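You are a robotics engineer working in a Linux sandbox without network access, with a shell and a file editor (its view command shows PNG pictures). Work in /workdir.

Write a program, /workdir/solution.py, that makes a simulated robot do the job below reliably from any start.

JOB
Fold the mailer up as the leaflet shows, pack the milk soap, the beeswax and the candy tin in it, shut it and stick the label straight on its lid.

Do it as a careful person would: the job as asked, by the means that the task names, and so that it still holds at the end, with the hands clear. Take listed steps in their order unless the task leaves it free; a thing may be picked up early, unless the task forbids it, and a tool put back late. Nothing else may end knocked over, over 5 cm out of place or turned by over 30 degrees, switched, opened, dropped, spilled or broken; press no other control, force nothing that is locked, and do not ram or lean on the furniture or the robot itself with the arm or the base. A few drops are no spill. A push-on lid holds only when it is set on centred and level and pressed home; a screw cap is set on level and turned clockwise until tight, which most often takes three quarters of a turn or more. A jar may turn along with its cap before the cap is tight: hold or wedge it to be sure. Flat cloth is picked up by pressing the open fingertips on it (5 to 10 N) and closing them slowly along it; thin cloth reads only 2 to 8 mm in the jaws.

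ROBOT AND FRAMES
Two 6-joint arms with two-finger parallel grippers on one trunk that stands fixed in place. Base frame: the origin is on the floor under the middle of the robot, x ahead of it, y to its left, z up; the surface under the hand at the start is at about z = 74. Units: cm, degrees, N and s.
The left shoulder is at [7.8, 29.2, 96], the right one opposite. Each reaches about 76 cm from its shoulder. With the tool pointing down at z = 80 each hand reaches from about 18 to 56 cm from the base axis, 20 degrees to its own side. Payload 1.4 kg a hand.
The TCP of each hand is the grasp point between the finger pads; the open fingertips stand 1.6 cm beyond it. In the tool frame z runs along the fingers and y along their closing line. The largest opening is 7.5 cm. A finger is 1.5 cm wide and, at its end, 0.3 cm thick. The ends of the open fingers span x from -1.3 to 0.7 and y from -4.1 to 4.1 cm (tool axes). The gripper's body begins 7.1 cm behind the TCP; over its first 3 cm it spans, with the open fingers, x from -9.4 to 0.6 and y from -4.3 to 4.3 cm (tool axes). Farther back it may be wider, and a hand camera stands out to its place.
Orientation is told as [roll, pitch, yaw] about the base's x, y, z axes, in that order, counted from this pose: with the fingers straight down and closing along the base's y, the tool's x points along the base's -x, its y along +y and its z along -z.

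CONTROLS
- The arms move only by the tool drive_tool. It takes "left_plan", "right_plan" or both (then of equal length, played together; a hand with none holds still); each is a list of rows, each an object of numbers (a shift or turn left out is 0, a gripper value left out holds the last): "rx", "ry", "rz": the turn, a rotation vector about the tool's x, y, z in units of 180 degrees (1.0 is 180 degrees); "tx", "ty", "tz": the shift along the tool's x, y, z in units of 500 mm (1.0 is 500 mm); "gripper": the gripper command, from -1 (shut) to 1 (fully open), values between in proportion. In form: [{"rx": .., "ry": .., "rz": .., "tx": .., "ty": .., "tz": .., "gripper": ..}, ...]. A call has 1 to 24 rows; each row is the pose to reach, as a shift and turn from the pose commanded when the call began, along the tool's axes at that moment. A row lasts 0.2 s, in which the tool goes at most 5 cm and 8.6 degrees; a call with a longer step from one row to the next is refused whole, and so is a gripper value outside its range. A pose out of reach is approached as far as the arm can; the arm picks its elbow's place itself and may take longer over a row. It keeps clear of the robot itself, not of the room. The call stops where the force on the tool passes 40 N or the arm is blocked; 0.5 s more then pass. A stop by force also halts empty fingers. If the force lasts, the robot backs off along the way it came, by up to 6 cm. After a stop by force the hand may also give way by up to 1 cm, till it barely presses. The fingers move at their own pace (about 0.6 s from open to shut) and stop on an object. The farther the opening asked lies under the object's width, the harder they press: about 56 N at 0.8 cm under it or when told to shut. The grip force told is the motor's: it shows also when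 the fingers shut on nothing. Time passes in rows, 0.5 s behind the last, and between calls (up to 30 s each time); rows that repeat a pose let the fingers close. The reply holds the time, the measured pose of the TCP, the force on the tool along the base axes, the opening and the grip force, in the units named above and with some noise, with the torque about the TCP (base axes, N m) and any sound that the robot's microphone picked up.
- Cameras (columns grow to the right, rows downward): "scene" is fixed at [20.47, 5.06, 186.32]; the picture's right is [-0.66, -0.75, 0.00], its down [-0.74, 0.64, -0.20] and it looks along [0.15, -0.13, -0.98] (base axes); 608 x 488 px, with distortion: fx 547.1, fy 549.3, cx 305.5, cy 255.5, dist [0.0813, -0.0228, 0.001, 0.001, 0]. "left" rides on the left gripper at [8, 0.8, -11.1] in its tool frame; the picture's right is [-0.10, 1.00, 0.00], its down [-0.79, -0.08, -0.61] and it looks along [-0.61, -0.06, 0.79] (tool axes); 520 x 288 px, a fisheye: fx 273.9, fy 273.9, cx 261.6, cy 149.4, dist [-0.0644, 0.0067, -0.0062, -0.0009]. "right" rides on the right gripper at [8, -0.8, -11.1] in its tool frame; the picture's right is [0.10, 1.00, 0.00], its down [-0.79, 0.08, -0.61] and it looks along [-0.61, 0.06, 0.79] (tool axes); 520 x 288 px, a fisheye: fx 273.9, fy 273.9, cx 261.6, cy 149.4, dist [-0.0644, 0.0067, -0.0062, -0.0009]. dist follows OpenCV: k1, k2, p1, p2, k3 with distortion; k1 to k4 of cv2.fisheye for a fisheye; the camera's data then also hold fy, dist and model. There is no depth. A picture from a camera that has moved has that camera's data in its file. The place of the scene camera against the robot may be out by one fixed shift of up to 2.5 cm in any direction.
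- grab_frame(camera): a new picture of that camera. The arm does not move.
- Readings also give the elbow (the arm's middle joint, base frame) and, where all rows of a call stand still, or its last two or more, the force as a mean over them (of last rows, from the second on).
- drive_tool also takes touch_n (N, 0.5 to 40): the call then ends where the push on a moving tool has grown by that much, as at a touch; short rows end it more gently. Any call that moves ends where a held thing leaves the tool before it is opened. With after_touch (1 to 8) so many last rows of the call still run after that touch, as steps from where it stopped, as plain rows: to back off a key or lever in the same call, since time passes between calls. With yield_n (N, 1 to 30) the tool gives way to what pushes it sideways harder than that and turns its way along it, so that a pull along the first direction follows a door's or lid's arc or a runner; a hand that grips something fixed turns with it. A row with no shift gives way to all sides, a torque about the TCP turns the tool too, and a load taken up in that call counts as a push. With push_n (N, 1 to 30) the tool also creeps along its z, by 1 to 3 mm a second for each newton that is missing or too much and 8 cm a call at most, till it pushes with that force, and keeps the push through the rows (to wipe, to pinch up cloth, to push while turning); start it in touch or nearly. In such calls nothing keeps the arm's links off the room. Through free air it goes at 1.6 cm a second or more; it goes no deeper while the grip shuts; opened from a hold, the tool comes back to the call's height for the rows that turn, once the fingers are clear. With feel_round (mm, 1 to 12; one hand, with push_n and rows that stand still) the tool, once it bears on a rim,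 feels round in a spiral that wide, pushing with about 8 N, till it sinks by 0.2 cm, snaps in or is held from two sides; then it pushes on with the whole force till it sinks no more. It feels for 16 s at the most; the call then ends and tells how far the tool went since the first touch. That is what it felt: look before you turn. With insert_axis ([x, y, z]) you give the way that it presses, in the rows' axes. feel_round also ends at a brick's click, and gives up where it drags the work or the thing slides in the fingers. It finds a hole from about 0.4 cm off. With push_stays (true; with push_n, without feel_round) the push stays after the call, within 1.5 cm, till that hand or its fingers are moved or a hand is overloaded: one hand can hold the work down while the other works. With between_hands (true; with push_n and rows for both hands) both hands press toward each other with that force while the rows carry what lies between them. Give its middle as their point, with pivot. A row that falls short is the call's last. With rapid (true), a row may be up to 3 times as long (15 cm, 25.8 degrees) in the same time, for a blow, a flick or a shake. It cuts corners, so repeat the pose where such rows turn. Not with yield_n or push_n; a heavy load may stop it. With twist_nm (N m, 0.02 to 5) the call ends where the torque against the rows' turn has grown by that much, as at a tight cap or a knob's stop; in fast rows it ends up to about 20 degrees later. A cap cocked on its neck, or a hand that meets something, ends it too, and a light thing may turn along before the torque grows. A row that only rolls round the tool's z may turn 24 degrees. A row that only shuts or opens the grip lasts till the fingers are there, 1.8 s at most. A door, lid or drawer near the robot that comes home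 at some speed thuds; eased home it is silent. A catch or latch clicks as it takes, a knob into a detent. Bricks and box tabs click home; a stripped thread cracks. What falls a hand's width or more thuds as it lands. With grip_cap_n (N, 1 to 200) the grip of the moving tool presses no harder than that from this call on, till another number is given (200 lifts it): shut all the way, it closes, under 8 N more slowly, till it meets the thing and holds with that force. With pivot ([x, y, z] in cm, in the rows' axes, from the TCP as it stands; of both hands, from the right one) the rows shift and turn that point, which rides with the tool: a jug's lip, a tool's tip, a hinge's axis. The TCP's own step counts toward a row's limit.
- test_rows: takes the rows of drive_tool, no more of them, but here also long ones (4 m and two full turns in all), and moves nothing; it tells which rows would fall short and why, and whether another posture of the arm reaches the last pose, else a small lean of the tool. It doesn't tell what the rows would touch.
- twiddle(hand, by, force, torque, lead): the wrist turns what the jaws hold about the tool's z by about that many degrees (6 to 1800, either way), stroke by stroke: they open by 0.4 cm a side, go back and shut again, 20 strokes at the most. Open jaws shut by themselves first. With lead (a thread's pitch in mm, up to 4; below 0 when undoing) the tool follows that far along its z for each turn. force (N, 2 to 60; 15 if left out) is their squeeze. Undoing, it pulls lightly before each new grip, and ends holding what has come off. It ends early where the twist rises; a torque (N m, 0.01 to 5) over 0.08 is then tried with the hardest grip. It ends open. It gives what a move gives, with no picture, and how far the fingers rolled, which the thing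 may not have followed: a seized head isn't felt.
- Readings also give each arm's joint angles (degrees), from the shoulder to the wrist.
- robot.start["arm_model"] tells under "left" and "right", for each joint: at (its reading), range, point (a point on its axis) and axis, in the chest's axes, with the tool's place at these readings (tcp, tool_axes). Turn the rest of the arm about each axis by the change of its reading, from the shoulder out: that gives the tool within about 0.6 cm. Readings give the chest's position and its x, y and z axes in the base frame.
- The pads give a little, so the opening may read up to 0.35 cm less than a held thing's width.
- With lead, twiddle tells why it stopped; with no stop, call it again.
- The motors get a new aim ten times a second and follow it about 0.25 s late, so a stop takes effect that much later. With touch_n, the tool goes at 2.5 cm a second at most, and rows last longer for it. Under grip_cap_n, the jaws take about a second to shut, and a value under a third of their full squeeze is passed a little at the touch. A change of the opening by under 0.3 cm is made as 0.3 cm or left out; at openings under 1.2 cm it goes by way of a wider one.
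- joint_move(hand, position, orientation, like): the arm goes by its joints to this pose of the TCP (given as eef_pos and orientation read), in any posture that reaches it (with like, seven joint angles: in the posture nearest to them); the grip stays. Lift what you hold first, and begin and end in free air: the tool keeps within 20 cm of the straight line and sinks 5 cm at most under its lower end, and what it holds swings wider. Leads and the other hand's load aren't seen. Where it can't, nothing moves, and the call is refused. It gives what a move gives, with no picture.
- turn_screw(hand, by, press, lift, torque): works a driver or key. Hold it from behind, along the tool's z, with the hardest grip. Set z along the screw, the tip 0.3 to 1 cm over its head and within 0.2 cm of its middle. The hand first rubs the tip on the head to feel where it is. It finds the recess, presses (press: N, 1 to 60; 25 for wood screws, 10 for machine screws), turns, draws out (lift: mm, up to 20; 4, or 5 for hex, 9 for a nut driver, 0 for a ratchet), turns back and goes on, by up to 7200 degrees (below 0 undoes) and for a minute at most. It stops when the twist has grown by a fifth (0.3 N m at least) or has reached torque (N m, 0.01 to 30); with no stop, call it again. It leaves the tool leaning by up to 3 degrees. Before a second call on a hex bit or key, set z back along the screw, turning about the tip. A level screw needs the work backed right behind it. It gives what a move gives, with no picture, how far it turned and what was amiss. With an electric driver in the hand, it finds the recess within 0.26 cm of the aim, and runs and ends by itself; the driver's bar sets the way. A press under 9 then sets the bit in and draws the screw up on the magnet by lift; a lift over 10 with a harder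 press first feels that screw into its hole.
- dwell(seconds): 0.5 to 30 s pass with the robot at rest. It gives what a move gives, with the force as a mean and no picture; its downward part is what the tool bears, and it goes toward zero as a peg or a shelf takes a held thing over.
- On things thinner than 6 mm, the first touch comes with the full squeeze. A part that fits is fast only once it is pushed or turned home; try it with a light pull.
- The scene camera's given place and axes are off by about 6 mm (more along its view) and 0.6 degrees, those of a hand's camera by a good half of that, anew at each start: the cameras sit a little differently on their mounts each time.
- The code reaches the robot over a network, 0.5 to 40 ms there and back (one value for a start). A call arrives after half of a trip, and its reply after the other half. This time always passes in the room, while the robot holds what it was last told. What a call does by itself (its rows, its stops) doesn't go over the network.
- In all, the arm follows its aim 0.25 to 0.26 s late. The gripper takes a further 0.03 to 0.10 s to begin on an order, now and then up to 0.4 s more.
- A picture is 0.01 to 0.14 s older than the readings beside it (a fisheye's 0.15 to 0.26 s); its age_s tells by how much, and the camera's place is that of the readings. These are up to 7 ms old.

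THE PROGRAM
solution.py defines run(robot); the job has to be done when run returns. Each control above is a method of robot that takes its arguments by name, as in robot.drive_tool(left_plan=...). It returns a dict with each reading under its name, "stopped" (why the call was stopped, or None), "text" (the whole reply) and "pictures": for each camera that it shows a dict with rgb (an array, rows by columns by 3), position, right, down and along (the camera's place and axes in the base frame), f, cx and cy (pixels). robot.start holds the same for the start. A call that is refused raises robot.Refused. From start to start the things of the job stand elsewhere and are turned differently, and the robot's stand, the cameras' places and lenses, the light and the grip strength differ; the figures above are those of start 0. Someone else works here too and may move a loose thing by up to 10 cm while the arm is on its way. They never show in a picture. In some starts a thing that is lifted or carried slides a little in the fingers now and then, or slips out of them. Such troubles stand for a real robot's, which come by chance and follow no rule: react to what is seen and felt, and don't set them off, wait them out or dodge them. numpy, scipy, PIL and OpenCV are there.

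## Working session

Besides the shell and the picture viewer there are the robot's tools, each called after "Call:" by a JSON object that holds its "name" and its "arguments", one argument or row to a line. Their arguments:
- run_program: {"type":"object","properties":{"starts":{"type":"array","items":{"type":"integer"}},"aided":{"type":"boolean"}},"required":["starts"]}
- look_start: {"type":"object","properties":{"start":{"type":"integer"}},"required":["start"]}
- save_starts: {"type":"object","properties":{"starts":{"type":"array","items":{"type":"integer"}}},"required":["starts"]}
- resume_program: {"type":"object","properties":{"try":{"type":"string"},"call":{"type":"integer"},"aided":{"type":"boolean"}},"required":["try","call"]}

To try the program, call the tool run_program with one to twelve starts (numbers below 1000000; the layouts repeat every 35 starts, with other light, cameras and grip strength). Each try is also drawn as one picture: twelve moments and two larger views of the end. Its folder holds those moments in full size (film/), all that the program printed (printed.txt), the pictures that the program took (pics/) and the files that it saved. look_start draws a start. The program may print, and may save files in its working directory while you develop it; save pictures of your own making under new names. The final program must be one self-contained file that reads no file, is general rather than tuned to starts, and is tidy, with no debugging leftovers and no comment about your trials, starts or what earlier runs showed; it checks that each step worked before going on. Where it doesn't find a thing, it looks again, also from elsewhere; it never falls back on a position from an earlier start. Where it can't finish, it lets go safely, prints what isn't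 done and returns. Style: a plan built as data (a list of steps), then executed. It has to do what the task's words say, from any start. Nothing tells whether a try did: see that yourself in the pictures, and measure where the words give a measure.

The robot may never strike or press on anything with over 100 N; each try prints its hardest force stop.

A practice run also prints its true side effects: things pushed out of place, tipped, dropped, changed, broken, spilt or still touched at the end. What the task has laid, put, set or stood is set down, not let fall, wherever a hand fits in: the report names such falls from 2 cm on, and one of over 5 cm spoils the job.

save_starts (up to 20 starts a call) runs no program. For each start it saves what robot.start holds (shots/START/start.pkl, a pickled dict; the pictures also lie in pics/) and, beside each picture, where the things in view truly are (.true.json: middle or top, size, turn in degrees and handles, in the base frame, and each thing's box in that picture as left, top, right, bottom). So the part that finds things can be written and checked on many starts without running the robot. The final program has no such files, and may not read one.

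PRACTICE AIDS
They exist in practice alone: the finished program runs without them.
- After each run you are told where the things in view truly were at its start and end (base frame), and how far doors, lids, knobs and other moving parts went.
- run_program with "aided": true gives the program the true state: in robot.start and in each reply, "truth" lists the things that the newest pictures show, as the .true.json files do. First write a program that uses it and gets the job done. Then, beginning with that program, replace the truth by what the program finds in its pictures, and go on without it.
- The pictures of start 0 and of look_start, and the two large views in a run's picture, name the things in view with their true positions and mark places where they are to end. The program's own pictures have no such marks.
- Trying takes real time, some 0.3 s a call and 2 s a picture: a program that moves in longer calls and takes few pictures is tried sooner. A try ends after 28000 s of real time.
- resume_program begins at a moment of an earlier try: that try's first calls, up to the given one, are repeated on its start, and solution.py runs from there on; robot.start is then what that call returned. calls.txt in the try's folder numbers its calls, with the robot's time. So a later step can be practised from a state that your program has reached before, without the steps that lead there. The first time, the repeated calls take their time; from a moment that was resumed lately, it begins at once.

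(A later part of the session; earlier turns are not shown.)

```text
truly, parts that move: mailer right front ear turns from 90 (shut) to 0 (open) degrees: -0 at the start, -25.7 to 161.9 on the way, 89.5 at the end; mailer front wall turns from 90 (shut) to 0 (open) degrees: 0 at the start, 0 to 145.8 on the way, 90.4 at the end; mailer right outer wall turns from 90 (shut) to 0 (open) degrees: -0 at the start, -0 to 90.4 on the way, 89.6 at the end; mailer right wall top turns from 90 (shut) to 0 (open) degrees: 0 at the start, 0 to 97.8 on the way, 89 at the end; mailer right inner wall turns from 90 (shut) to 0 (open) degrees: 0 at the start, 0 to 110.2 on the way, 90.4 at the end; mailer left front ear turns from 90 (shut) to 0 (open) degrees: -0 at the start, -25.7 to 160.3 on the way, 89.5 at the end; mailer right back ear turns from 90 (shut) to 0 (open) degrees: 0 at the start, -28.5 to 153.5 on the way, 89.5 at the end; mailer left inner wall turns from 90 (shut) to 0 (open) degrees: 0 at the start, 0 to 109.4 on the way, 89.4 at the end
Trouble in "turn the blank across the table": the left hand is 0.0 cm open
 125 #54 TROUBLE the left hand is 0.0 cm open | M[38.2  9.4  0. ] t0 
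Trouble in "fold the wings in": the wings are not inside the walls
 961 #432 TROUBLE the wings are not inside the walls | M[43.3 -2.4  0. ] t0 back 91 front 90 Lbe 90 Lfe 90 Li 89 Lo 90 Lt 90 Lw 51 lid 16 Rbe 90 Rfe 90 Ri 90 Ro 90 Rt 89 Rw 52
Trouble in "fold the wings in": the right hand is 0.0 cm open
 985 #447 TROUBLE the right hand is 0.0 cm open | M[43.3 -2.7  1. ] t0 back 91 front 90 Lbe 90 Lfe 90 Li 89 Lo 90 Lt 90 Lw 54 lid 16 Rbe 90 Rfe 90 Ri 90 Ro 90 Rt 89 Rw 47
Trouble in "fold the wings in": the wings are not inside the walls
1061 #484 TROUBLE the wings are not inside the walls | M[43.5 -2.4  1. ] t0 back 91 front 90 Lbe 90 Lfe 90 Li 89 Lo 90 Lt 90 Lw 54 lid 17 Rbe 90 Rfe 90 Ri 90 Ro 90 Rt 89 Rw 54
Trouble in "fold the wings in": the wings are not inside the walls
1123 #515 TROUBLE the wings are not inside the walls | M[43.6 -2.2  1. ] t0 back 91 front 90 Lbe 90 Lfe 90 Li 89 Lo 90 Lt 90 Lw 55 lid 18 Rbe 90 Rfe 90 Ri 90 Ro 90 Rt 89 Rw 63
Not done: fold the wings in; shut the lid with its flap inside; peel the label off; lay the label on the lid; press the label down
1125 #518 END M[43.6 -2.2  1. ] t0 back 91 front 90 Lbe 90 Lfe 90 Li 89 Lo 90 Lt 90 Lw 55 lid 18 Rbe 90 Rfe 90 Ri 90 Ro 90 Rt 89 Rw 63 milk soap inM [ 0.2 -4.3  1.3] yaw 0 tilt 0 beeswax inM [-0.   5.3  1.1] yaw -4 tilt 0 candy tin inM [0.  0.4 1.2] yaw 6 tilt 0 label inM [ 15.1 -26.3   7.5] yaw -5 tilt 0

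start 3: the program ran to its end; ended at 1067 s after 491 calls; force stops 0; side effects: none; picture: runs/053_start3/film.png
truly, at the start (base frame, cm): mailer middle [45.0, 4.7, 74.1], turned -117.0 degrees; milk soap middle [45.6, 31.6, 75.0], turned -56.0 degrees; mailer inside top [45.3, 4.5, 74.3], turned -117.0 degrees; beeswax middle [64.5, 24.3, 74.8], turned -35.0 degrees; candy tin middle [49.3, 42.9, 74.9], turned 132.0 degrees; label middle [43.3, -34.2, 81.5], turned -103.0 degrees; mailer right front ear middle [32.0, -1.6, 74.1], turned to -0.0 degrees (shut 90.0, open 0.0); mailer right wall top middle [37.7, -9.8, 74.1], turned to 0.0 degrees (shut 90.0, open 0.0); mailer right outer wall middle [39.3, -6.6, 74.1], turned to -0.0 degrees (shut 90.0, open 0.0); mailer right inner wall middle [36.1, -12.9, 74.1], turned to 0.0 degrees (shut 90.0, open 0.0); mailer front wall middle [37.1, 8.7, 74.1], turned to 0.0 degrees (shut 90.0, open 0.0); mailer right back ear middle [47.6, -9.6, 74.1], turned to 0.0 degrees (shut 90.0, open 0.0); mailer back wall middle [52.9, 0.6, 74.1], turned to -0.0 degrees (shut 90.0, open 0.0); mailer left front ear middle [42.4, 18.9, 74.1], turned to -0.0 degrees (shut 90.0, open 0.0); mailer right lid wing middle [55.9, -12.8, 74.1], turned to 0.0 degrees (shut 90.0, open 0.0); mailer left outer wall middle [50.7, 15.9, 74.1], turned to -0.0 degrees (shut 90.0, open 0.0)
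truly, at the end (base frame, cm): mailer middle [46.2, -5.9, 74.1], turned -92.0 degrees; milk soap middle [46.9, -10.2, 75.3], turned 0.0 degrees; mailer inside top [46.6, -5.9, 74.3], turned -92.0 degrees; beeswax middle [46.4, -0.4, 75.1], turned -7.0 degrees; candy tin middle [46.4, -5.3, 75.2], turned 107.0 degrees; label middle [43.3, -34.2, 81.5], turned -103.0 degrees; label feeder middle [47.0, -35.0, 77.7], turned -103.0 degrees; mailer right lid wing middle [48.1, -15.7, 85.4], turned to 50.4 degrees (shut 90.0, open 0.0); mailer right wall top middle [45.9, -14.9, 80.7], turned to 87.4 degrees (shut 90.0, open 0.0); mailer right outer wall middle [45.9, -15.2, 77.4], turned to 89.6 degrees (shut 90.0, open 0.0)
truly, parts that move: mailer right front ear turns from 90 (shut) to 0 (open) degrees: -0 at the start, -24.3 to 162.4 on the way, 89.5 at the end; mailer right wall top turns from 90 (shut) to 0 (open) degrees: 0 at the start, 0 to 97.6 on the way, 87.4 at the end; mailer right outer wall turns from 90 (shut) to 0 (open) degrees: -0 at the start, -0 to 90.4 on the way, 89.6 at the end; mailer right inner wall turns from 90 (shut) to 0 (open) degrees: 0 at the start, 0 to 111.2 on the way, 92 at the end; mailer front wall turns from 90 (shut) to 0 (open) degrees: 0 at the start, 0 to 145.3 on the way, 90.5 at the end; mailer right back ear turns from 90 (shut) to 0 (open) degrees: 0 at the start, -27.6 to 152.2 on the way, 89.5 at the end; mailer back wall turns from 90 (shut) to 0 (open) degrees: -0 at the start, -0 to 146.4 on the way, 91.1 at the end; mailer left front ear turns from 90 (shut) to 0 (open) degrees: -0 at the start, -24.3 to 161.3 on the way, 89.5 at the end
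Trouble in "fold the wings in": the wings are not inside the walls
 936 #419 TROUBLE the wings are not inside the walls | M[46.2 -5.8 -2. ] t0 back 91 front 90 Lbe 90 Lfe 90 Li 90 Lo 90 Lt 89 Lw 53 lid 16 Rbe 90 Rfe 90 Ri 92 Ro 90 Rt 87 Rw 50
Trouble in "fold the wings in": the right hand is 0.0 cm open
 967 #436 TROUBLE the right hand is 0.0 cm open | M[46.1 -5.8 -2. ] t0 back 91 front 90 Lbe 90 Lfe 90 Li 90 Lo 90 Lt 89 Lw 54 lid 16 Rbe 90 Rfe 90 Ri 92 Ro 90 Rt 87 Rw 50
Trouble in "fold the wings in": the right hand is 0.0 cm open
1010 #459 TROUBLE the right hand is 0.0 cm open | M[46.2 -5.8 -2. ] t0 back 91 front 90 Lbe 90 Lfe 90 Li 90 Lo 90 Lt 89 Lw 54 lid 17 Rbe 90 Rfe 90 Ri 92 Ro 90 Rt 87 Rw 50
Trouble in "fold the wings in": the right hand is 0.0 cm open
1053 #482 TROUBLE the right hand is 0.0 cm open | M[46.2 -5.9 -2. ] t0 back 91 front 90 Lbe 90 Lfe 90 Li 90 Lo 90 Lt 89 Lw 54 lid 17 Rbe 90 Rfe 90 Ri 92 Ro 90 Rt 87 Rw 50
Not done: fold the wings in; shut the lid with its flap inside; peel the label off; lay the label on the lid; press the label down
1067 #491 END M[46.2 -5.9 -2. ] t0 back 91 front 90 Lbe 90 Lfe 90 Li 90 Lo 90 Lt 89 Lw 53 lid 16 Rbe 90 Rfe 90 Ri 92 Ro 90 Rt 87 Rw 50 milk soap inM [ 0.8 -4.3  1.3] yaw 2 tilt 0 beeswax inM [0.  5.5 1.1] yaw -5 tilt 0 candy tin inM [0.2 0.6 1.2] yaw -71 tilt 0 label inM [ -1.9 -28.4   7.5] yaw -11 tilt 0

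start 4: the program ran to its end; ended at 1172 s after 542 calls; force stops 0; side effects: none; picture: runs/053_start4/film.png
truly, at the start (base frame, cm): mailer middle [38.6, -10.7, 74.1], turned 32.0 degrees; milk soap middle [49.5, 21.3, 75.0], turned 9.0 degrees; mailer inside top [38.4, -10.4, 74.3], turned 32.0 degrees; beeswax middle [26.1, 28.9, 74.8], turned 72.0 degrees; candy tin middle [55.2, 39.4, 74.9], turned 23.0 degrees; label middle [42.1, -41.4, 81.5], turned -87.0 degrees; mailer left outer wall middle [27.9, -17.4, 74.1], turned to -0.0 degrees (shut 90.0, open 0.0); mailer left back ear middle [24.2, -9.4, 74.1], turned to 0.0 degrees (shut 90.0, open 0.0); mailer back wall middle [33.9, -3.2, 74.1], turned to -0.0 degrees (shut 90.0, open 0.0); mailer left wall top middle [24.8, -19.3, 74.1], turned to 0.0 degrees (shut 90.0, open 0.0); mailer left front ear middle [33.4, -24.2, 74.1], turned to -0.0 degrees (shut 90.0, open 0.0); mailer left inner wall middle [21.8, -21.1, 74.1], turned to 0.0 degrees (shut 90.0, open 0.0); mailer front wall middle [43.3, -18.3, 74.1], turned to 0.0 degrees (shut 90.0, open 0.0); mailer left lid wing middle [20.3, -1.3, 74.1], turned to 0.0 degrees (shut 90.0, open 0.0); mailer lid middle [29.3, 4.3, 74.1], turned to -0.0 degrees (shut 90.0, open 0.0); mailer right back ear middle [43.7, 2.8, 74.1], turned to 0.0 degrees (shut 90.0, open 0.0)
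truly, at the end (base frame, cm): mailer middle [45.3, -2.7, 74.1], turned -89.0 degrees; milk soap middle [45.8, -7.6, 75.3], turned 5.0 degrees; mailer inside top [45.7, -2.7, 74.3], turned -89.0 degrees; beeswax middle [45.6, 2.8, 75.1], turned -5.0 degrees; candy tin middle [44.7, -2.1, 75.2], turned 7.0 degrees; label middle [42.1, -41.4, 81.5], turned -87.0 degrees; label feeder middle [45.9, -41.3, 77.7], turned -87.0 degrees
truly, parts that move: mailer left outer wall turns from 90 (shut) to 0 (open) degrees: -0 at the start, -0 to 90.4 on the way, 89.6 at the end; mailer left back ear turns from 90 (shut) to 0 (open) degrees: 0 at the start, -27.3 to 170.4 on the way, 89.5 at the end; mailer back wall turns from 90 (shut) to 0 (open) degrees: -0 at the start, -0 to 146.3 on the way, 91.2 at the end; mailer left wall top turns from 90 (shut) to 0 (open) degrees: 0 at the start, 0 to 98.6 on the way, 90.2 at the end; mailer left front ear turns from 90 (shut) to 0 (open) degrees: -0 at the start, -24.7 to 162.5 on the way, 89.5 at the end; mailer left inner wall turns from 90 (shut) to 0 (open) degrees: 0 at the start, 0 to 109.6 on the way, 89.2 at the end; mailer front wall turns from 90 (shut) to 0 (open) degrees: 0 at the start, 0 to 145.5 on the way, 90.4 at the end; mailer left lid wing turns from 90 (shut) to 0 (open) degrees: 0 at the start, 0 to 95.1 on the way, 62.4 at the end
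Trouble in "pack the beeswax": the left hand is 0.07 cm open
 848 #374 TROUBLE the left hand is 0.07 cm open | M[44.5 -2.7  0. ] t0 back 90 front 90 Lbe 90 Lfe 90 Li 89 Lo 90 Lt 90 Rbe 90 Rfe 90 Ri 91 Ro 90 Rt 88 Rw 4
Trouble in "fold the wings in": the wings are not inside the walls
 987 #446 TROUBLE the wings are not inside the walls | M[44.9 -2.9  0. ] t0 back 91 front 90 Lbe 90 Lfe 90 Li 89 Lo 90 Lt 90 Lw 51 lid 17 Rbe 90 Rfe 90 Ri 91 Ro 90 Rt 88 Rw 52
Trouble in "fold the wings in": the wings are not inside the walls
1048 #477 TROUBLE the wings are not inside the walls | M[45.  -2.9  1. ] t0 back 91 front 90 Lbe 90 Lfe 90 Li 89 Lo 90 Lt 90 Lw 54 lid 17 Rbe 90 Rfe 90 Ri 91 Ro 90 Rt 88 Rw 54
Trouble in "fold the wings in": the wings are not inside the walls
1110 #508 TROUBLE the wings are not inside the walls | M[45.1 -2.9  0. ] t0 back 91 front 90 Lbe 90 Lfe 90 Li 89 Lo 90 Lt 90 Lw 55 lid 17 Rbe 90 Rfe 90 Ri 91 Ro 90 Rt 88 Rw 54
Trouble in "fold the wings in": the wings are not inside the walls
1170 #539 TROUBLE the wings are not inside the walls | M[45.3 -2.7  1. ] t0 back 91 front 90 Lbe 90 Lfe 90 Li 89 Lo 90 Lt 90 Lw 62 lid 19 Rbe 90 Rfe 90 Ri 91 Ro 90 Rt 88 Rw 79
Not done: fold the wings in; shut the lid with its flap inside; peel the label off; lay the label on the lid; press the label down
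1172 #542 END M[45.3 -2.7  1. ] t0 back 91 front 90 Lbe 90 Lfe 90 Li 89 Lo 90 Lt 90 Lw 62 lid 19 Rbe 90 Rfe 90 Ri 91 Ro 90 Rt 88 Rw 79 milk soap inM [ 0.4 -4.9  1.3] yaw 4 tilt 0 beeswax inM [0.4 5.5 1.1] yaw -6 tilt 0 candy tin inM [-0.6  0.6  1.2] yaw 6 tilt 0 label inM [ -3.9 -38.6   7.5] yaw 2 tilt 0

start 5: the program ran to its end; ended at 1320 s after 585 calls; force stops 0; side effects: none; picture: runs/053_start5/film.png
truly, at the start (base frame, cm): mailer middle [32.5, 0.7, 74.1], turned -108.0 degrees; milk soap middle [27.0, 38.2, 75.0], turned -126.0 degrees; mailer inside top [32.9, 0.6, 74.3], turned -108.0 degrees; beeswax middle [37.3, 32.4, 74.8], turned 40.0 degrees; candy tin middle [37.9, 48.3, 74.9], turned 132.0 degrees; label middle [47.2, -26.6, 81.5], turned -87.0 degrees; mailer right outer wall middle [28.5, -11.2, 74.1], turned to -0.0 degrees (shut 90.0, open 0.0); mailer right front ear middle [20.6, -7.4, 74.1], turned to -0.0 degrees (shut 90.0, open 0.0); mailer front wall middle [24.1, 3.5, 74.1], turned to 0.0 degrees (shut 90.0, open 0.0); mailer right wall top middle [27.4, -14.6, 74.1], turned to 0.0 degrees (shut 90.0, open 0.0); mailer right back ear middle [37.2, -13.0, 74.1], turned to 0.0 degrees (shut 90.0, open 0.0); mailer back wall middle [41.0, -2.1, 74.1], turned to -0.0 degrees (shut 90.0, open 0.0); mailer right inner wall middle [26.3, -18.0, 74.1], turned to 0.0 degrees (shut 90.0, open 0.0); mailer left front ear middle [27.9, 14.4, 74.1], turned to -0.0 degrees (shut 90.0, open 0.0); mailer left outer wall middle [36.5, 12.7, 74.1], turned to -0.0 degrees (shut 90.0, open 0.0); mailer left inner wall middle [38.8, 19.4, 74.1], turned to 0.0 degrees (shut 90.0, open 0.0)
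truly, at the end (base frame, cm): mailer middle [45.9, -4.5, 74.1], turned -90.0 degrees; milk soap middle [45.9, -9.3, 75.3], turned -177.0 degrees; mailer inside top [46.3, -4.5, 74.3], turned -90.0 degrees; beeswax middle [45.7, 1.3, 75.1], turned -6.0 degrees; candy tin middle [44.5, -3.6, 75.2], turned 121.0 degrees; label middle [47.2, -26.6, 81.5], turned -87.0 degrees; label feeder middle [51.0, -26.4, 77.7], turned -87.0 degrees; mailer right lid wing middle [47.6, -13.8, 85.2], turned to 63.3 degrees (shut 90.0, open 0.0); mailer right wall top middle [45.9, -13.5, 80.7], turned to 89.0 degrees (shut 90.0, open 0.0)
truly, parts that move: mailer right outer wall turns from 90 (shut) to 0 (open) degrees: -0 at the start, -0 to 90.4 on the way, 89.6 at the end; mailer right front ear turns from 90 (shut) to 0 (open) degrees: -0 at the start, -19.5 to 160.8 on the way, 89.5 at the end; mailer front wall turns from 90 (shut) to 0 (open) degrees: 0 at the start, 0 to 143.6 on the way, 90.6 at the end; mailer right wall top turns from 90 (shut) to 0 (open) degrees: 0 at the start, -0.1 to 94.2 on the way, 89 at the end; mailer right back ear turns from 90 (shut) to 0 (open) degrees: 0 at the start, -26.6 to 149.2 on the way, 89.5 at the end; mailer back wall turns from 90 (shut) to 0 (open) degrees: -0 at the start, -0 to 146.1 on the way, 91.1 at the end; mailer right inner wall turns from 90 (shut) to 0 (open) degrees: 0 at the start, -0.1 to 111.4 on the way, 90.4 at the end; mailer left front ear turns from 90 (shut) to 0 (open) degrees: -0 at the start, -19.5 to 161.5 on the way, 89.5 at the end
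Trouble in "pack the beeswax": the left hand is 0.0 cm open
 951 #402 TROUBLE the left hand is 0.0 cm open | M[45.3 -4.4  1. ] t0 back 90 front 91 Lbe 90 Lfe 90 Li 90 Lo 90 Lt 89 Rbe 90 Rfe 90 Ri 90 Ro 90 Rt 89 Rw 4
Trouble in "fold the wings in": the wings are not inside the walls
1101 #477 TROUBLE the wings are not inside the walls | M[45.5 -4.6  0. ] t0 back 91 front 91 Lbe 90 Lfe 90 Li 90 Lo 90 Lt 89 Lw 52 lid 17 Rbe 90 Rfe 90 Ri 90 Ro 90 Rt 89 Rw 52
Trouble in "fold the wings in": the wings are not inside the walls
1173 #512 TROUBLE the wings are not inside the walls | M[45.7 -4.6  0. ] t0 back 91 front 91 Lbe 90 Lfe 90 Li 90 Lo 90 Lt 89 Lw 54 lid 17 Rbe 90 Rfe 90 Ri 90 Ro 90 Rt 89 Rw 54
Trouble in "fold the wings in": the wings are not inside the walls
1245 #547 TROUBLE the wings are not inside the walls | M[45.8 -4.5  0. ] t0 back 91 front 91 Lbe 90 Lfe 90 Li 90 Lo 90 Lt 89 Lw 55 lid 18 Rbe 90 Rfe 90 Ri 90 Ro 90 Rt 89 Rw 63
Trouble in "fold the wings in": the wings are not inside the walls
1318 #582 TROUBLE the wings are not inside the walls | M[45.9 -4.5  0. ] t0 back 91 front 91 Lbe 90 Lfe 90 Li 90 Lo 90 Lt 89 Lw 55 lid 18 Rbe 90 Rfe 90 Ri 90 Ro 90 Rt 89 Rw 63
Not done: fold the wings in; shut the lid with its flap inside; peel the label off; lay the label on the lid; press the label down
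1320 #585 END M[45.9 -4.5  0. ] t0 back 91 front 91 Lbe 90 Lfe 90 Li 90 Lo 90 Lt 89 Lw 55 lid 18 Rbe 90 Rfe 90 Ri 90 Ro 90 Rt 89 Rw 63 milk soap inM [ 0.  -4.8  1.3] yaw 3 tilt 0 beeswax inM [-0.2  5.8  1.1] yaw -6 tilt 0 candy tin inM [-1.4  0.9  1.2] yaw -59 tilt 0 label inM [  1.3 -22.1   7.5] yaw 3 tilt 0

start 6: the program ran to its end; ended at 1209 s after 553 calls; force stops 0; side effects: none; picture: runs/053_start6/film.png
truly, at the start (base frame, cm): mailer middle [36.1, 11.7, 74.1], turned -103.0 degrees; milk soap middle [30.9, 32.0, 75.0], turned 23.0 degrees; mailer inside top [36.5, 11.6, 74.3], turned -103.0 degrees; beeswax middle [35.1, 44.0, 74.8], turned -140.0 degrees; candy tin middle [55.5, 27.9, 74.9], turned 148.0 degrees; label middle [44.5, -33.4, 81.5], turned -91.0 degrees; mailer right front ear middle [25.1, 2.4, 74.1], turned to -0.0 degrees (shut 90.0, open 0.0); mailer right outer wall middle [33.4, -0.6, 74.1], turned to -0.0 degrees (shut 90.0, open 0.0); mailer right wall top middle [32.6, -4.1, 74.1], turned to 0.0 degrees (shut 90.0, open 0.0); mailer right inner wall middle [31.8, -7.6, 74.1], turned to 0.0 degrees (shut 90.0, open 0.0); mailer left front ear middle [30.0, 24.8, 74.1], turned to -0.0 degrees (shut 90.0, open 0.0); mailer left outer wall middle [38.8, 24.0, 74.1], turned to -0.0 degrees (shut 90.0, open 0.0); mailer left wall top middle [39.6, 27.5, 74.1], turned to 0.0 degrees (shut 90.0, open 0.0); mailer front wall middle [27.5, 13.6, 74.1], turned to 0.0 degrees (shut 90.0, open 0.0); mailer right back ear middle [42.2, -1.4, 74.1], turned to 0.0 degrees (shut 90.0, open 0.0); mailer left inner wall middle [40.4, 30.9, 74.1], turned to 0.0 degrees (shut 90.0, open 0.0)
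truly, at the end (base frame, cm): mailer middle [45.6, -3.9, 74.1], turned -95.0 degrees; milk soap middle [46.0, -8.7, 75.3], turned -4.0 degrees; mailer inside top [46.0, -3.9, 74.3], turned -95.0 degrees; beeswax middle [45.6, 1.2, 75.1], turned 174.0 degrees; candy tin middle [45.7, -3.9, 75.2], turned 135.0 degrees; label middle [44.5, -33.4, 81.5], turned -91.0 degrees; label feeder middle [48.3, -33.5, 77.7], turned -91.0 degrees; mailer right lid wing middle [46.7, -13.6, 85.3], turned to 52.8 degrees (shut 90.0, open 0.0); mailer right wall top middle [44.8, -12.8, 80.7], turned to 89.1 degrees (shut 90.0, open 0.0)
truly, parts that move: mailer right front ear turns from 90 (shut) to 0 (open) degrees: -0 at the start, -26.2 to 161.6 on the way, 89.5 at the end; mailer right outer wall turns from 90 (shut) to 0 (open) degrees: -0 at the start, -0 to 90.4 on the way, 89.6 at the end; mailer right wall top turns from 90 (shut) to 0 (open) degrees: 0 at the start, 0 to 97.7 on the way, 89.1 at the end; mailer right inner wall turns from 90 (shut) to 0 (open) degrees: 0 at the start, 0 to 111.2 on the way, 90.3 at the end; mailer left front ear turns from 90 (shut) to 0 (open) degrees: -0 at the start, -26.2 to 161.2 on the way, 89.5 at the end; mailer left outer wall turns from 90 (shut) to 0 (open) degrees: -0 at the start, -0 to 90.4 on the way, 89.6 at the end; mailer left wall top turns from 90 (shut) to 0 (open) degrees: 0 at the start, 0 to 98.1 on the way, 90.3 at the end; mailer front wall turns from 90 (shut) to 0 (open) degrees: 0 at the start, 0 to 146 on the way, 90.4 at the end
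Trouble in "click the right wall home": the right wall did not click
 660 #280 TROUBLE the right wall did not click | M[40.  12.1  6. ] t0 back 86 front 90 Lbe -12 Lfe -11 Rbe 90 Rfe 90 Ri 109 Ro 90 Rt 70
Trouble in "fold the wings in": the wings are not inside the walls
1048 #469 TROUBLE the wings are not inside the walls | M[45.2 -3.2 -2. ] t0 back 91 front 90 Lbe 90 Lfe 90 Li 91 Lo 90 Lt 88 Lw 50 lid 16 Rbe 90 Rfe 90 Ri 92 Ro 90 Rt 88 Rw 52
Trouble in "fold the wings in": the wings are not inside the walls
1119 #504 TROUBLE the wings are not inside the walls | M[45.3 -3.  -2. ] t0 back 91 front 90 Lbe 90 Lfe 90 Li 91 Lo 90 Lt 89 Lw 53 lid 17 Rbe 90 Rfe 90 Ri 91 Ro 90 Rt 88 Rw 53
Trouble in "fold the wings in": the right hand is 0.0 cm open
1150 #521 TROUBLE the right hand is 0.0 cm open | M[45.5 -3.3 -4. ] t2 back 91 front 90 Lbe 90 Lfe 90 Li 90 Lo 90 Lt 90 Lw 55 lid 18 Rbe 90 Rfe 90 Ri 91 Ro 90 Rt 89 Rw 53
Trouble in "fold the wings in": the right hand is 0.0 cm open
1194 #544 TROUBLE the right hand is 0.0 cm open | M[45.7 -3.8 -5. ] t2 back 91 front 90 Lbe 90 Lfe 90 Li 89 Lo 90 Lt 90 Lw 52 lid 19 Rbe 90 Rfe 90 Ri 90 Ro 90 Rt 89 Rw 53
Not done: fold the wings in; shut the lid with its flap inside; peel the label off; lay the label on the lid; press the label down
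1209 #553 END M[45.6 -3.9 -5. ] t0 back 91 front 90 Lbe 90 Lfe 90 Li 89 Lo 90 Lt 90 Lw 52 lid 18 Rbe 90 Rfe 90 Ri 90 Ro 90 Rt 89 Rw 53 milk soap inM [ 0.8 -4.7  1.3] yaw 1 tilt 0 beeswax inM [-0.4  5.1  1.1] yaw -1 tilt 0 candy tin inM [0.1 0.  1.2] yaw -40 tilt 0 label inM [  1.5 -29.5   7.5] yaw 4 tilt 0

start 7: the program ran to its end; ended at 592 s after 255 calls; force stops 0; side effects: none; picture: runs/053_start7/film.png
truly, at the start (base frame, cm): mailer middle [32.6, -16.4, 74.1], turned -74.0 degrees; milk soap middle [27.4, 38.8, 75.0], turned 65.0 degrees; mailer inside top [33.0, -16.3, 74.3], turned -74.0 degrees; beeswax middle [44.6, 17.9, 74.8], turned -10.0 degrees; candy tin middle [48.9, 36.4, 74.9], turned -165.0 degrees; label middle [57.2, -38.5, 81.5], turned -92.0 degrees; mailer left outer wall middle [29.2, -4.3, 74.1], turned to -0.0 degrees (shut 90.0, open 0.0); mailer left back ear middle [37.9, -3.0, 74.1], turned to 0.0 degrees (shut 90.0, open 0.0); mailer left wall top middle [28.2, -0.9, 74.1], turned to 0.0 degrees (shut 90.0, open 0.0); mailer back wall middle [41.2, -14.0, 74.1], turned to -0.0 degrees (shut 90.0, open 0.0); mailer left front ear middle [21.0, -7.8, 74.1], turned to -0.0 degrees (shut 90.0, open 0.0); mailer front wall middle [24.1, -18.9, 74.1], turned to 0.0 degrees (shut 90.0, open 0.0); mailer left inner wall middle [27.2, 2.5, 74.1], turned to 0.0 degrees (shut 90.0, open 0.0); mailer left lid wing middle [46.7, -1.4, 74.1], turned to 0.0 degrees (shut 90.0, open 0.0); mailer lid middle [49.6, -11.6, 74.1], turned to -0.0 degrees (shut 90.0, open 0.0); mailer right outer wall middle [36.1, -28.5, 74.1], turned to -0.0 degrees (shut 90.0, open 0.0)
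truly, at the end (base frame, cm): mailer middle [41.4, -5.3, 74.1], turned -19.0 degrees; milk soap middle [27.4, 38.8, 75.0], turned 65.0 degrees; mailer inside top [41.5, -4.9, 74.3], turned -19.0 degrees; beeswax middle [43.5, 56.6, 74.8], turned 34.0 degrees; candy tin middle [48.9, 36.4, 74.9], turned -165.0 degrees; label middle [57.2, -38.5, 81.5], turned -92.0 degrees; mailer front wall middle [38.6, -13.3, 75.6], turned to 26.3 degrees (shut 90.0, open 0.0); mailer left front ear middle [27.7, -9.4, 75.5], turned to 0.0 degrees (shut 90.0, open 0.0); mailer left lid wing middle [33.9, 5.6, 86.0], turned to 0.1 degrees (shut 90.0, open 0.0)
truly, parts that move: mailer left outer wall turns from 90 (shut) to 0 (open) degrees: -0 at the start, -0 to 0.6 on the way, 0 at the end; mailer left back ear turns from 90 (shut) to 0 (open) degrees: 0 at the start, -27.4 to 0.8 on the way, -12 at the end; mailer left wall top turns from 90 (shut) to 0 (open) degrees: 0 at the start, 0 to 0 on the way, -0 at the end; mailer back wall turns from 90 (shut) to 0 (open) degrees: -0 at the start, -0 to 146.4 on the way, 79.6 at the end; mailer left front ear turns from 90 (shut) to 0 (open) degrees: -0 at the start, -0 to -0 on the way, 0 at the end; mailer front wall turns from 90 (shut) to 0 (open) degrees: 0 at the start, 0 to 53.8 on the way, 26.3 at the end; mailer left inner wall turns from 90 (shut) to 0 (open) degrees: 0 at the start, 0 to 0 on the way, 0 at the end; mailer left lid wing turns from 90 (shut) to 0 (open) degrees: 0 at the start, 0 to 0.1 on the way, 0.1 at the end
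Trouble in "fold the front wall up": the front stands at only 26 degrees
 438 #183 TROUBLE the front stands at only 26 degrees | M[41.4 -5.3 71. ] t0 back 81 front 26 Lbe -12 Rbe -12
Trouble in "fold the front wall up": the front stands at only 23 degrees
 490 #206 TROUBLE the front stands at only 23 degrees | M[41.4 -5.3 71. ] t0 back 80 front 25 Lbe -12 Rbe -12
Trouble in "fold the front wall up": the front stands at only 22 degrees
 540 #229 TROUBLE the front stands at only 22 degrees | M[41.4 -5.3 71. ] t0 back 80 front 25 Lbe -12 Rbe -12
Trouble in "fold the front wall up": the front stands at only 23 degrees
 591 #252 TROUBLE the front stands at only 23 degrees | M[41.4 -5.3 71. ] t0 back 80 front 26 Lbe -12 Rbe -12
Not done: fold the front wall up; place the mailer for its right side; stand the back wall upright; fold the right ears in; stand the back wall upright; lift the right wall; roll the right wall over the ears; click the right wall home; place the mailer for its left side; fold the left ears in; lift the left wall; roll the left wall over the ears; click the left wall home; place the box for packing; pack the milk soap; pack the beeswax; pack the candy tin; place the box for closing; fold the wings in; shut the lid with its flap inside; peel the label off; lay the label on the lid; press the label down
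 592 #255 END M[41.4 -5.3 71. ] t0 back 80 front 26 Lbe -12 Rbe -12 milk soap inM [37.1 27.6  1. ] yaw -6 tilt 0 beeswax inM [59.2 18.2  0.8] yaw -37 tilt 0 candy tin inM [41.9  6.5  0.9] yaw -56 tilt 0 label inM [-26.2 -25.7   7.5] yaw -73 tilt 0

start 8: the program ran to its end; ended at 1151 s after 522 calls; force stops 0; side effects: none; picture: runs/053_start8/film.png
truly, at the start (base frame, cm): mailer middle [43.0, 5.4, 74.1], turned -101.0 degrees; milk soap middle [57.7, 34.1, 75.0], turned -169.0 degrees; mailer inside top [43.3, 5.3, 74.3], turned -101.0 degrees; beeswax middle [46.0, 35.5, 74.8], turned 97.0 degrees; candy tin middle [34.0, 31.3, 74.9], turned 32.0 degrees; label middle [55.6, -36.0, 81.5], turned -79.0 degrees; mailer right front ear middle [32.2, -4.2, 74.1], turned to -0.0 degrees (shut 90.0, open 0.0); mailer right outer wall middle [40.6, -7.0, 74.1], turned to -0.0 degrees (shut 90.0, open 0.0); mailer right wall top middle [39.9, -10.5, 74.1], turned to 0.0 degrees (shut 90.0, open 0.0); mailer front wall middle [34.2, 7.1, 74.1], turned to 0.0 degrees (shut 90.0, open 0.0); mailer right inner wall middle [39.3, -13.9, 74.1], turned to 0.0 degrees (shut 90.0, open 0.0); mailer right back ear middle [49.4, -7.5, 74.1], turned to 0.0 degrees (shut 90.0, open 0.0); mailer left front ear middle [36.5, 18.4, 74.1], turned to -0.0 degrees (shut 90.0, open 0.0); mailer back wall middle [51.7, 3.8, 74.1], turned to -0.0 degrees (shut 90.0, open 0.0); mailer left outer wall middle [45.3, 17.8, 74.1], turned to -0.0 degrees (shut 90.0, open 0.0); mailer right lid wing middle [58.3, -8.3, 74.1], turned to 0.0 degrees (shut 90.0, open 0.0)
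truly, at the end (base frame, cm): mailer middle [43.8, -1.2, 74.1], turned -90.0 degrees; milk soap middle [43.7, -5.9, 75.3], turned -178.0 degrees; mailer inside top [44.2, -1.2, 74.3], turned -90.0 degrees; beeswax middle [44.2, 4.7, 75.1], turned -6.0 degrees; candy tin middle [43.2, -0.2, 75.2], turned 63.0 degrees; label middle [55.6, -36.0, 81.5], turned -79.0 degrees
truly, parts that move: mailer right front ear turns from 90 (shut) to 0 (open) degrees: -0 at the start, -24 to 161.4 on the way, 89.5 at the end; mailer right outer wall turns from 90 (shut) to 0 (open) degrees: -0 at the start, -0 to 90.4 on the way, 89.6 at the end; mailer right wall top turns from 90 (shut) to 0 (open) degrees: 0 at the start, 0 to 97.7 on the way, 88.3 at the end; mailer front wall turns from 90 (shut) to 0 (open) degrees: 0 at the start, 0 to 145.2 on the way, 90.3 at the end; mailer right inner wall turns from 90 (shut) to 0 (open) degrees: 0 at the start, 0 to 111.2 on the way, 91.1 at the end; mailer right back ear turns from 90 (shut) to 0 (open) degrees: 0 at the start, -28.2 to 152.7 on the way, 89.5 at the end; mailer left front ear turns from 90 (shut) to 0 (open) degrees: -0 at the start, -24 to 160.4 on the way, 89.5 at the end; mailer back wall turns from 90 (shut) to 0 (open) degrees: -0 at the start, -0 to 147.2 on the way, 91.1 at the end
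Trouble in "turn the blank across the table": right hand out of reach, approached as far as the arm can: row 22 (row 22: the arm would meet the other arm; short by 1.6 cm and 1.0 degrees)
 181 #80 TROUBLE right hand out of reach, approached as far as the arm can: row 22 (row 22: the arm would meet the other arm; short by 1.6 cm and 1.0 degrees) | M[ 43.    5.4 -11. ] t0 
Backing off the right hand: right hand out of reach, approached as far as the arm can: row 5 (row 5: the arm would meet the other arm; short by 0.4 cm and 1.0 degrees)
Backing off the right hand: right hand out of reach, approached as far as the arm can: row 22 (row 22: joint 4 at its end (1 is at the shoulder); short by 2.9 cm and 3.0 degrees)
Trouble in "fold the wings in": the wings are not inside the walls
1022 #450 TROUBLE the wings are not inside the walls | M[43.7 -1.6 -1. ] t0 back 91 front 90 Lbe 90 Lfe 90 Li 93 Lo 90 Lt 86 Lw 52 lid 16 Rbe 90 Rfe 90 Ri 91 Ro 90 Rt 88 Rw 51
Trouble in "fold the wings in": the wings are not inside the walls
1081 #481 TROUBLE the wings are not inside the walls | M[43.8 -1.2  0. ] t0 back 91 front 90 Lbe 90 Lfe 90 Li 93 Lo 90 Lt 86 Lw 68 lid 16 Rbe 90 Rfe 90 Ri 91 Ro 90 Rt 88 Rw 53
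Trouble in "fold the wings in": the mailer has moved
1103 #494 TROUBLE the mailer has moved | M[43.8 -1.2  0. ] t0 back 91 front 90 Lbe 90 Lfe 90 Li 93 Lo 90 Lt 86 Lw 68 lid 16 Rbe 90 Rfe 90 Ri 91 Ro 90 Rt 88 Rw 53
Trouble in "fold the wings in": the mailer has moved
1136 #513 TROUBLE the mailer has moved | M[43.8 -1.2  0. ] t0 back 91 front 90 Lbe 90 Lfe 90 Li 93 Lo 90 Lt 86 Lw 68 lid 16 Rbe 90 Rfe 90 Ri 91 Ro 90 Rt 88 Rw 53
Not done: fold the wings in; shut the lid with its flap inside; peel the label off; lay the label on the lid; press the label down
1151 #522 END M[43.8 -1.2  0. ] t0 back 91 front 90 Lbe 90 Lfe 90 Li 93 Lo 90 Lt 86 Lw 68 lid 16 Rbe 90 Rfe 90 Ri 91 Ro 90 Rt 88 Rw 53 milk soap inM [-0.1 -4.7  1.3] yaw 2 tilt 0 beeswax inM [0.4 5.9 1.1] yaw -6 tilt 0 candy tin inM [-0.6  1.   1.2] yaw 63 tilt 0 label inM [ 11.8 -34.8   7.5] yaw 11 tilt 0

start 9: the program ran to its end; ended at 1134 s after 531 calls; force stops 0; side effects: none; picture: runs/053_start9/film.png
truly, at the start (base frame, cm): mailer middle [40.0, -8.6, 74.1], turned 52.0 degrees; milk soap middle [27.4, 26.8, 75.0], turned 85.0 degrees; mailer inside top [39.7, -8.4, 74.3], turned 52.0 degrees; beeswax middle [40.3, 38.2, 74.8], turned -150.0 degrees; candy tin middle [51.0, 29.6, 74.9], turned -146.0 degrees; label middle [54.8, -41.5, 81.5], turned -125.0 degrees; mailer back wall middle [33.0, -3.2, 74.1], turned to -0.0 degrees (shut 90.0, open 0.0); mailer left back ear middle [26.1, -12.4, 74.1], turned to 0.0 degrees (shut 90.0, open 0.0); mailer right lid wing middle [32.5, 10.6, 74.1], turned to 0.0 degrees (shut 90.0, open 0.0); mailer left outer wall middle [32.4, -18.6, 74.1], turned to -0.0 degrees (shut 90.0, open 0.0); mailer left wall top middle [30.2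, -21.4, 74.1], turned to 0.0 degrees (shut 90.0, open 0.0); mailer left lid wing middle [19.6, -6.2, 74.1], turned to 0.0 degrees (shut 90.0, open 0.0); mailer lid middle [26.1, 2.2, 74.1], turned to -0.0 degrees (shut 90.0, open 0.0); mailer right back ear middle [40.1, 5.8, 74.1], turned to 0.0 degrees (shut 90.0, open 0.0); mailer front wall middle [47.1, -14.0, 74.1], turned to 0.0 degrees (shut 90.0, open 0.0); mailer left inner wall middle [28.0, -24.2, 74.1], turned to 0.0 degrees (shut 90.0, open 0.0)
truly, at the end (base frame, cm): mailer middle [47.0, -1.7, 74.1], turned -90.0 degrees; milk soap middle [48.1, -6.1, 75.3], turned -177.0 degrees; mailer inside top [47.4, -1.7, 74.3], turned -90.0 degrees; beeswax middle [47.5, 3.5, 75.1], turned 175.0 degrees; candy tin middle [46.8, -1.0, 75.2], turned -148.0 degrees; label middle [54.8, -41.5, 81.5], turned -125.0 degrees; label feeder middle [57.9, -43.7, 77.7], turned -125.0 degrees
truly, parts that move: mailer back wall turns from 90 (shut) to 0 (open) degrees: -0 at the start, -0 to 146 on the way, 91.2 at the end; mailer left back ear turns from 90 (shut) to 0 (open) degrees: 0 at the start, -26.5 to 165.4 on the way, 89.5 at the end; mailer right lid wing turns from 90 (shut) to 0 (open) degrees: 0 at the start, -0.3 to 95.8 on the way, 66.7 at the end; mailer left outer wall turns from 90 (shut) to 0 (open) degrees: -0 at the start, -0 to 90.4 on the way, 89.6 at the end; mailer left wall top turns from 90 (shut) to 0 (open) degrees: 0 at the start, 0 to 98 on the way, 89 at the end; mailer left lid wing turns from 90 (shut) to 0 (open) degrees: 0 at the start, 0 to 94.4 on the way, 54.6 at the end; mailer lid turns from 90 (shut) to 0 (open) degrees: -0 at the start, -3 to 41.2 on the way, 17.3 at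 the end; mailer right back ear turns from 90 (shut) to 0 (open) degrees: 0 at the start, -26.5 to 149 on the way, 89.5 at the end
Trouble in "fold the wings in": the wings are not inside the walls
 952 #435 TROUBLE the wings are not inside the walls | M[46.4 -1.5 -1. ] t0 back 91 front 90 Lbe 90 Lfe 90 Li 90 Lo 90 Lt 89 Lw 51 lid 16 Rbe 90 Rfe 90 Ri 91 Ro 90 Rt 88 Rw 52
Trouble in "fold the wings in": the wings are not inside the walls
1012 #466 TROUBLE the wings are not inside the walls | M[46.7 -1.6  0. ] t0 back 91 front 90 Lbe 90 Lfe 90 Li 90 Lo 90 Lt 89 Lw 53 lid 17 Rbe 90 Rfe 90 Ri 91 Ro 90 Rt 88 Rw 54
Trouble in "fold the wings in": the wings are not inside the walls
1072 #497 TROUBLE the wings are not inside the walls | M[46.8 -1.7  0. ] t0 back 91 front 90 Lbe 90 Lfe 90 Li 90 Lo 90 Lt 89 Lw 54 lid 17 Rbe 90 Rfe 90 Ri 91 Ro 90 Rt 88 Rw 66
Trouble in "fold the wings in": the wings are not inside the walls
1132 #528 TROUBLE the wings are not inside the walls | M[47.  -1.7  0. ] t0 back 91 front 90 Lbe 90 Lfe 90 Li 90 Lo 90 Lt 89 Lw 55 lid 17 Rbe 90 Rfe 90 Ri 91 Ro 90 Rt 88 Rw 67
Not done: fold the wings in; shut the lid with its flap inside; peel the label off; lay the label on the lid; press the label down
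1134 #531 END M[47.  -1.7  0. ] t0 back 91 front 90 Lbe 90 Lfe 90 Li 90 Lo 90 Lt 89 Lw 55 lid 17 Rbe 90 Rfe 90 Ri 91 Ro 90 Rt 88 Rw 67 milk soap inM [ 1.1 -4.4  1.3] yaw 3 tilt 0 beeswax inM [0.5 5.2 1.1] yaw -5 tilt 0 candy tin inM [-0.2  0.7  1.2] yaw 32 tilt 0 label inM [  7.8 -39.8   7.5] yaw -35 tilt 0

start 10: the program ran to its end; ended at 1285 s after 576 calls; force stops 0; side effects: none; picture: runs/053_start10/film.png
truly, at the start (base frame, cm): mailer middle [38.7, 4.4, 74.1], turned -65.0 degrees; milk soap middle [36.3, 37.4, 75.0], turned -18.0 degrees; mailer inside top [39.0, 4.6, 74.3], turned -65.0 degrees; beeswax middle [40.3, 27.4, 74.8], turned 90.0 degrees; candy tin middle [47.6, 30.8, 74.9], turned -179.0 degrees; label middle [45.7, -25.5, 81.5], turned -96.0 degrees; mailer front wall middle [30.7, 0.6, 74.1], turned to 0.0 degrees (shut 90.0, open 0.0); mailer right front ear middle [35.7, -9.8, 74.1], turned to 0.0 degrees (shut 90.0, open 0.0); mailer left inner wall middle [30.2, 22.2, 74.2], turned to -0.0 degrees (shut 90.0, open 0.0); mailer left wall top middle [31.7, 19.0, 74.2], turned to -0.0 degrees (shut 90.0, open 0.0); mailer left front ear middle [25.8, 11.0, 74.2], turned to 0.0 degrees (shut 90.0, open 0.0); mailer left outer wall middle [33.3, 15.8, 74.2], turned to 0.0 degrees (shut 90.0, open 0.0); mailer right outer wall middle [44.1, -7.0, 74.2], turned to 0.0 degrees (shut 90.0, open 0.0); mailer left back ear middle [41.7, 18.5, 74.2], turned to 0.0 degrees (shut 90.0, open 0.0); mailer right wall top middle [45.6, -10.2, 74.2], turned to -0.0 degrees (shut 90.0, open 0.0); mailer right inner wall middle [47.1, -13.4, 74.2], turned to -0.0 degrees (shut 90.0, open 0.0)
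truly, at the end (base frame, cm): mailer middle [44.3, -0.6, 74.1], turned -89.0 degrees; milk soap middle [44.2, -5.0, 75.3], turned 0.0 degrees; mailer inside top [44.7, -0.6, 74.3], turned -89.0 degrees; beeswax middle [43.9, 4.7, 75.1], turned 177.0 degrees; candy tin middle [44.1, 0.1, 75.2], turned -145.0 degrees; label middle [45.7, -25.5, 81.5], turned -96.0 degrees; label feeder middle [49.4, -25.8, 77.7], turned -96.0 degrees
truly, parts that move: mailer front wall turns from 90 (shut) to 0 (open) degrees: 0 at the start, 0 to 146.5 on the way, 90.4 at the end; mailer right front ear turns from 90 (shut) to 0 (open) degrees: 0 at the start, -27.7 to 162.1 on the way, 89.5 at the end; mailer left inner wall turns from 90 (shut) to 0 (open) degrees: -0 at the start, -0 to 111.3 on the way, 89.8 at the end; mailer left wall top turns from 90 (shut) to 0 (open) degrees: -0 at the start, -0 to 98.3 on the way, 89.6 at the end; mailer left front ear turns from 90 (shut) to 0 (open) degrees: 0 at the start, -27.7 to 161.3 on the way, 89.5 at the end; mailer left outer wall turns from 90 (shut) to 0 (open) degrees: 0 at the start, 0 to 90.4 on the way, 89.6 at the end; mailer right outer wall turns from 90 (shut) to 0 (open) degrees: 0 at the start, 0 to 90.4 on the way, 89.6 at the end; mailer left back ear turns from 90 (shut) to 0 (open) degrees: 0 at the start, -29.7 to 168.8 on the way, 89.5 at the end
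Trouble in "turn the blank across the table": right hand out of reach, approached as far as the arm can: row 5 (row 5: the arm would meet the other arm; short by 2.2 cm and 6.0 degrees)
 161 #69 TROUBLE right hand out of reach, approached as far as the arm can: row 5 (row 5: the arm would meet the other arm; short by 2.2 cm and 6.0 degrees) | M[38.7  4.4 25. ] t0 
Trouble in "fold the wings in": the wings are not inside the walls
1070 #468 TROUBLE the wings are not inside the walls | M[44.3 -0.7  1. ] t0 back 91 front 90 Lbe 90 Lfe 90 Li 91 Lo 90 Lt 89 Lw 52 lid 17 Rbe 90 Rfe 90 Ri 91 Ro 90 Rt 89 Rw 52
Trouble in "fold the wings in": the wings are not inside the walls
1141 #503 TROUBLE the wings are not inside the walls | M[44.4 -0.7  1. ] t0 back 91 front 90 Lbe 90 Lfe 90 Li 91 Lo 90 Lt 89 Lw 54 lid 17 Rbe 90 Rfe 90 Ri 91 Ro 90 Rt 89 Rw 53
Trouble in "fold the wings in": the wings are not inside the walls
1212 #538 TROUBLE the wings are not inside the walls | M[44.4 -0.6  1. ] t0 back 91 front 90 Lbe 90 Lfe 90 Li 91 Lo 90 Lt 89 Lw 55 lid 17 Rbe 90 Rfe 90 Ri 91 Ro 90 Rt 89 Rw 55
Trouble in "fold the wings in": the wings are not inside the walls
1283 #573 TROUBLE the wings are not inside the walls | M[44.3 -0.6  1. ] t0 back 91 front 90 Lbe 90 Lfe 90 Li 90 Lo 90 Lt 90 Lw 55 lid 17 Rbe 90 Rfe 90 Ri 90 Ro 90 Rt 90 Rw 55
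Not done: fold the wings in; shut the lid with its flap inside; peel the label off; lay the label on the lid; press the label down
1285 #576 END M[44.3 -0.6  1. ] t0 back 91 front 90 Lbe 90 Lfe 90 Li 90 Lo 90 Lt 90 Lw 55 lid 17 Rbe 90 Rfe 90 Ri 90 Ro 90 Rt 90 Rw 55 milk soap inM [-0.2 -4.4  1.3] yaw -1 tilt 0 beeswax inM [-0.3  5.3  1.1] yaw -4 tilt 0 candy tin inM [-0.2  0.7  1.2] yaw 34 tilt 0 label inM [  1.  -24.9   7.5] yaw -7 tilt 0

start 11: the program ran to its end; ended at 1097 s after 513 calls; force stops 0; side effects: none; picture: runs/053_start11/film.png
truly, at the start (base frame, cm): mailer middle [38.1, -0.4, 74.1], turned -25.0 degrees; milk soap middle [50.8, 43.5, 75.0], turned 15.0 degrees; mailer inside top [38.2, 0.0, 74.3], turned -25.0 degrees; beeswax middle [40.6, 36.6, 74.8], turned -156.0 degrees; candy tin middle [65.2, 24.5, 74.9], turned 124.0 degrees; label middle [32.4, -33.7, 81.5], turned -91.0 degrees; label feeder middle [36.2, -33.8, 77.7], turned -91.0 degrees; mailer left lid wing middle [36.1, 20.1, 74.1], turned to 0.0 degrees (shut 90.0, open 0.0); mailer tuck flap middle [49.2, 23.1, 74.1], turned to -0.0 degrees (shut 90.0, open 0.0); mailer lid middle [45.6, 15.6, 74.1], turned to -0.0 degrees (shut 90.0, open 0.0); mailer left back ear middle [31.4, 12.5, 74.1], turned to 0.0 degrees (shut 90.0, open 0.0); mailer back wall middle [41.9, 7.7, 74.1], turned to -0.0 degrees (shut 90.0, open 0.0); mailer right lid wing middle [55.2, 11.0, 74.1], turned to 0.0 degrees (shut 90.0, open 0.0); mailer left wall top middle [23.5, 6.6, 74.1], turned to -0.0 degrees (shut 90.0, open 0.0); mailer left outer wall middle [26.7, 5.0, 74.1], turned to -0.0 degrees (shut 90.0, open 0.0); mailer left inner wall middle [20.3, 8.1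, 74.1], turned to -0.0 degrees (shut 90.0, open 0.0)
truly, at the end (base frame, cm): mailer middle [44.4, -1.5, 74.1], turned -90.0 degrees; milk soap middle [45.7, -6.3, 75.3], turned 4.0 degrees; mailer inside top [44.8, -1.5, 74.3], turned -90.0 degrees; beeswax middle [44.2, 3.7, 75.1], turned 177.0 degrees; candy tin middle [44.2, -1.1, 75.2], turned 129.0 degrees; label middle [32.4, -33.7, 81.5], turned -91.0 degrees; label feeder middle [36.2, -33.8, 77.7], turned -91.0 degrees
truly, parts that move: mailer left lid wing turns from 90 (shut) to 0 (open) degrees: 0 at the start, -1.1 to 95.6 on the way, 64 at the end; mailer tuck flap turns from 90 (shut) to 0 (open) degrees: -0 at the start, -10.7 to 3.3 on the way, 0.3 at the end; mailer lid turns from 90 (shut) to 0 (open) degrees: -0 at the start, -4.2 to 42.3 on the way, 17.7 at the end; mailer left back ear turns from 90 (shut) to 0 (open) degrees: 0 at the start, -27.9 to 164.2 on the way, 89.5 at the end; mailer back wall turns from 90 (shut) to 0 (open) degrees: -0 at the start, -0 to 146.9 on the way, 91.1 at the end; mailer right lid wing turns from 90 (shut) to 0 (open) degrees: 0 at the start, 0 to 96.3 on the way, 54.1 at the end; mailer left wall top turns from 90 (shut) to 0 (open) degrees: -0 at the start, -0 to 98.3 on the way, 88.7 at the end; mailer left outer wall turns from 90 (shut) to 0 (open) degrees: -0 at the start, -0 to 90.4 on the way, 89.6 at the end
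Trouble in "fold the wings in": the wings are not inside the walls
 880 #405 TROUBLE the wings are not inside the walls | M[44.  -2.2  1. ] t0 back 91 front 90 Lbe 90 Lfe 90 Li 91 Lo 90 Lt 89 Lw 51 lid 17 Rbe 90 Rfe 90 Ri 89 Ro 90 Rt 90 Rw 52
Trouble in "fold the wings in": the wings are not inside the walls
 952 #440 TROUBLE the wings are not inside the walls | M[44.1 -1.9  1. ] t0 back 91 front 90 Lbe 90 Lfe 90 Li 91 Lo 90 Lt 89 Lw 54 lid 17 Rbe 90 Rfe 90 Ri 90 Ro 90 Rt 90 Rw 53
Trouble in "fold the wings in": the wings are not inside the walls
1023 #475 TROUBLE the wings are not inside the walls | M[44.2 -1.7  1. ] t0 back 91 front 90 Lbe 90 Lfe 90 Li 91 Lo 90 Lt 89 Lw 64 lid 18 Rbe 90 Rfe 90 Ri 90 Ro 90 Rt 90 Rw 54
Trouble in "fold the wings in": the wings are not inside the walls
1094 #510 TROUBLE the wings are not inside the walls | M[44.4 -1.5  0. ] t0 back 91 front 90 Lbe 90 Lfe 90 Li 91 Lo 90 Lt 89 Lw 64 lid 18 Rbe 90 Rfe 90 Ri 90 Ro 90 Rt 90 Rw 54
Not done: fold the wings in; shut the lid with its flap inside; peel the label off; lay the label on the lid; press the label down
1096 #513 END M[44.4 -1.5  0. ] t0 back 91 front 90 Lbe 90 Lfe 90 Li 91 Lo 90 Lt 89 Lw 64 lid 18 Rbe 90 Rfe 90 Ri 90 Ro 90 Rt 90 Rw 54 milk soap inM [ 1.3 -4.8  1.3] yaw 4 tilt 0 beeswax inM [-0.2  5.2  1.1] yaw -3 tilt 0 candy tin inM [-0.2  0.4  1.2] yaw -51 tilt 0 label inM [-12.  -32.2   7.5] yaw -1 tilt 0
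```

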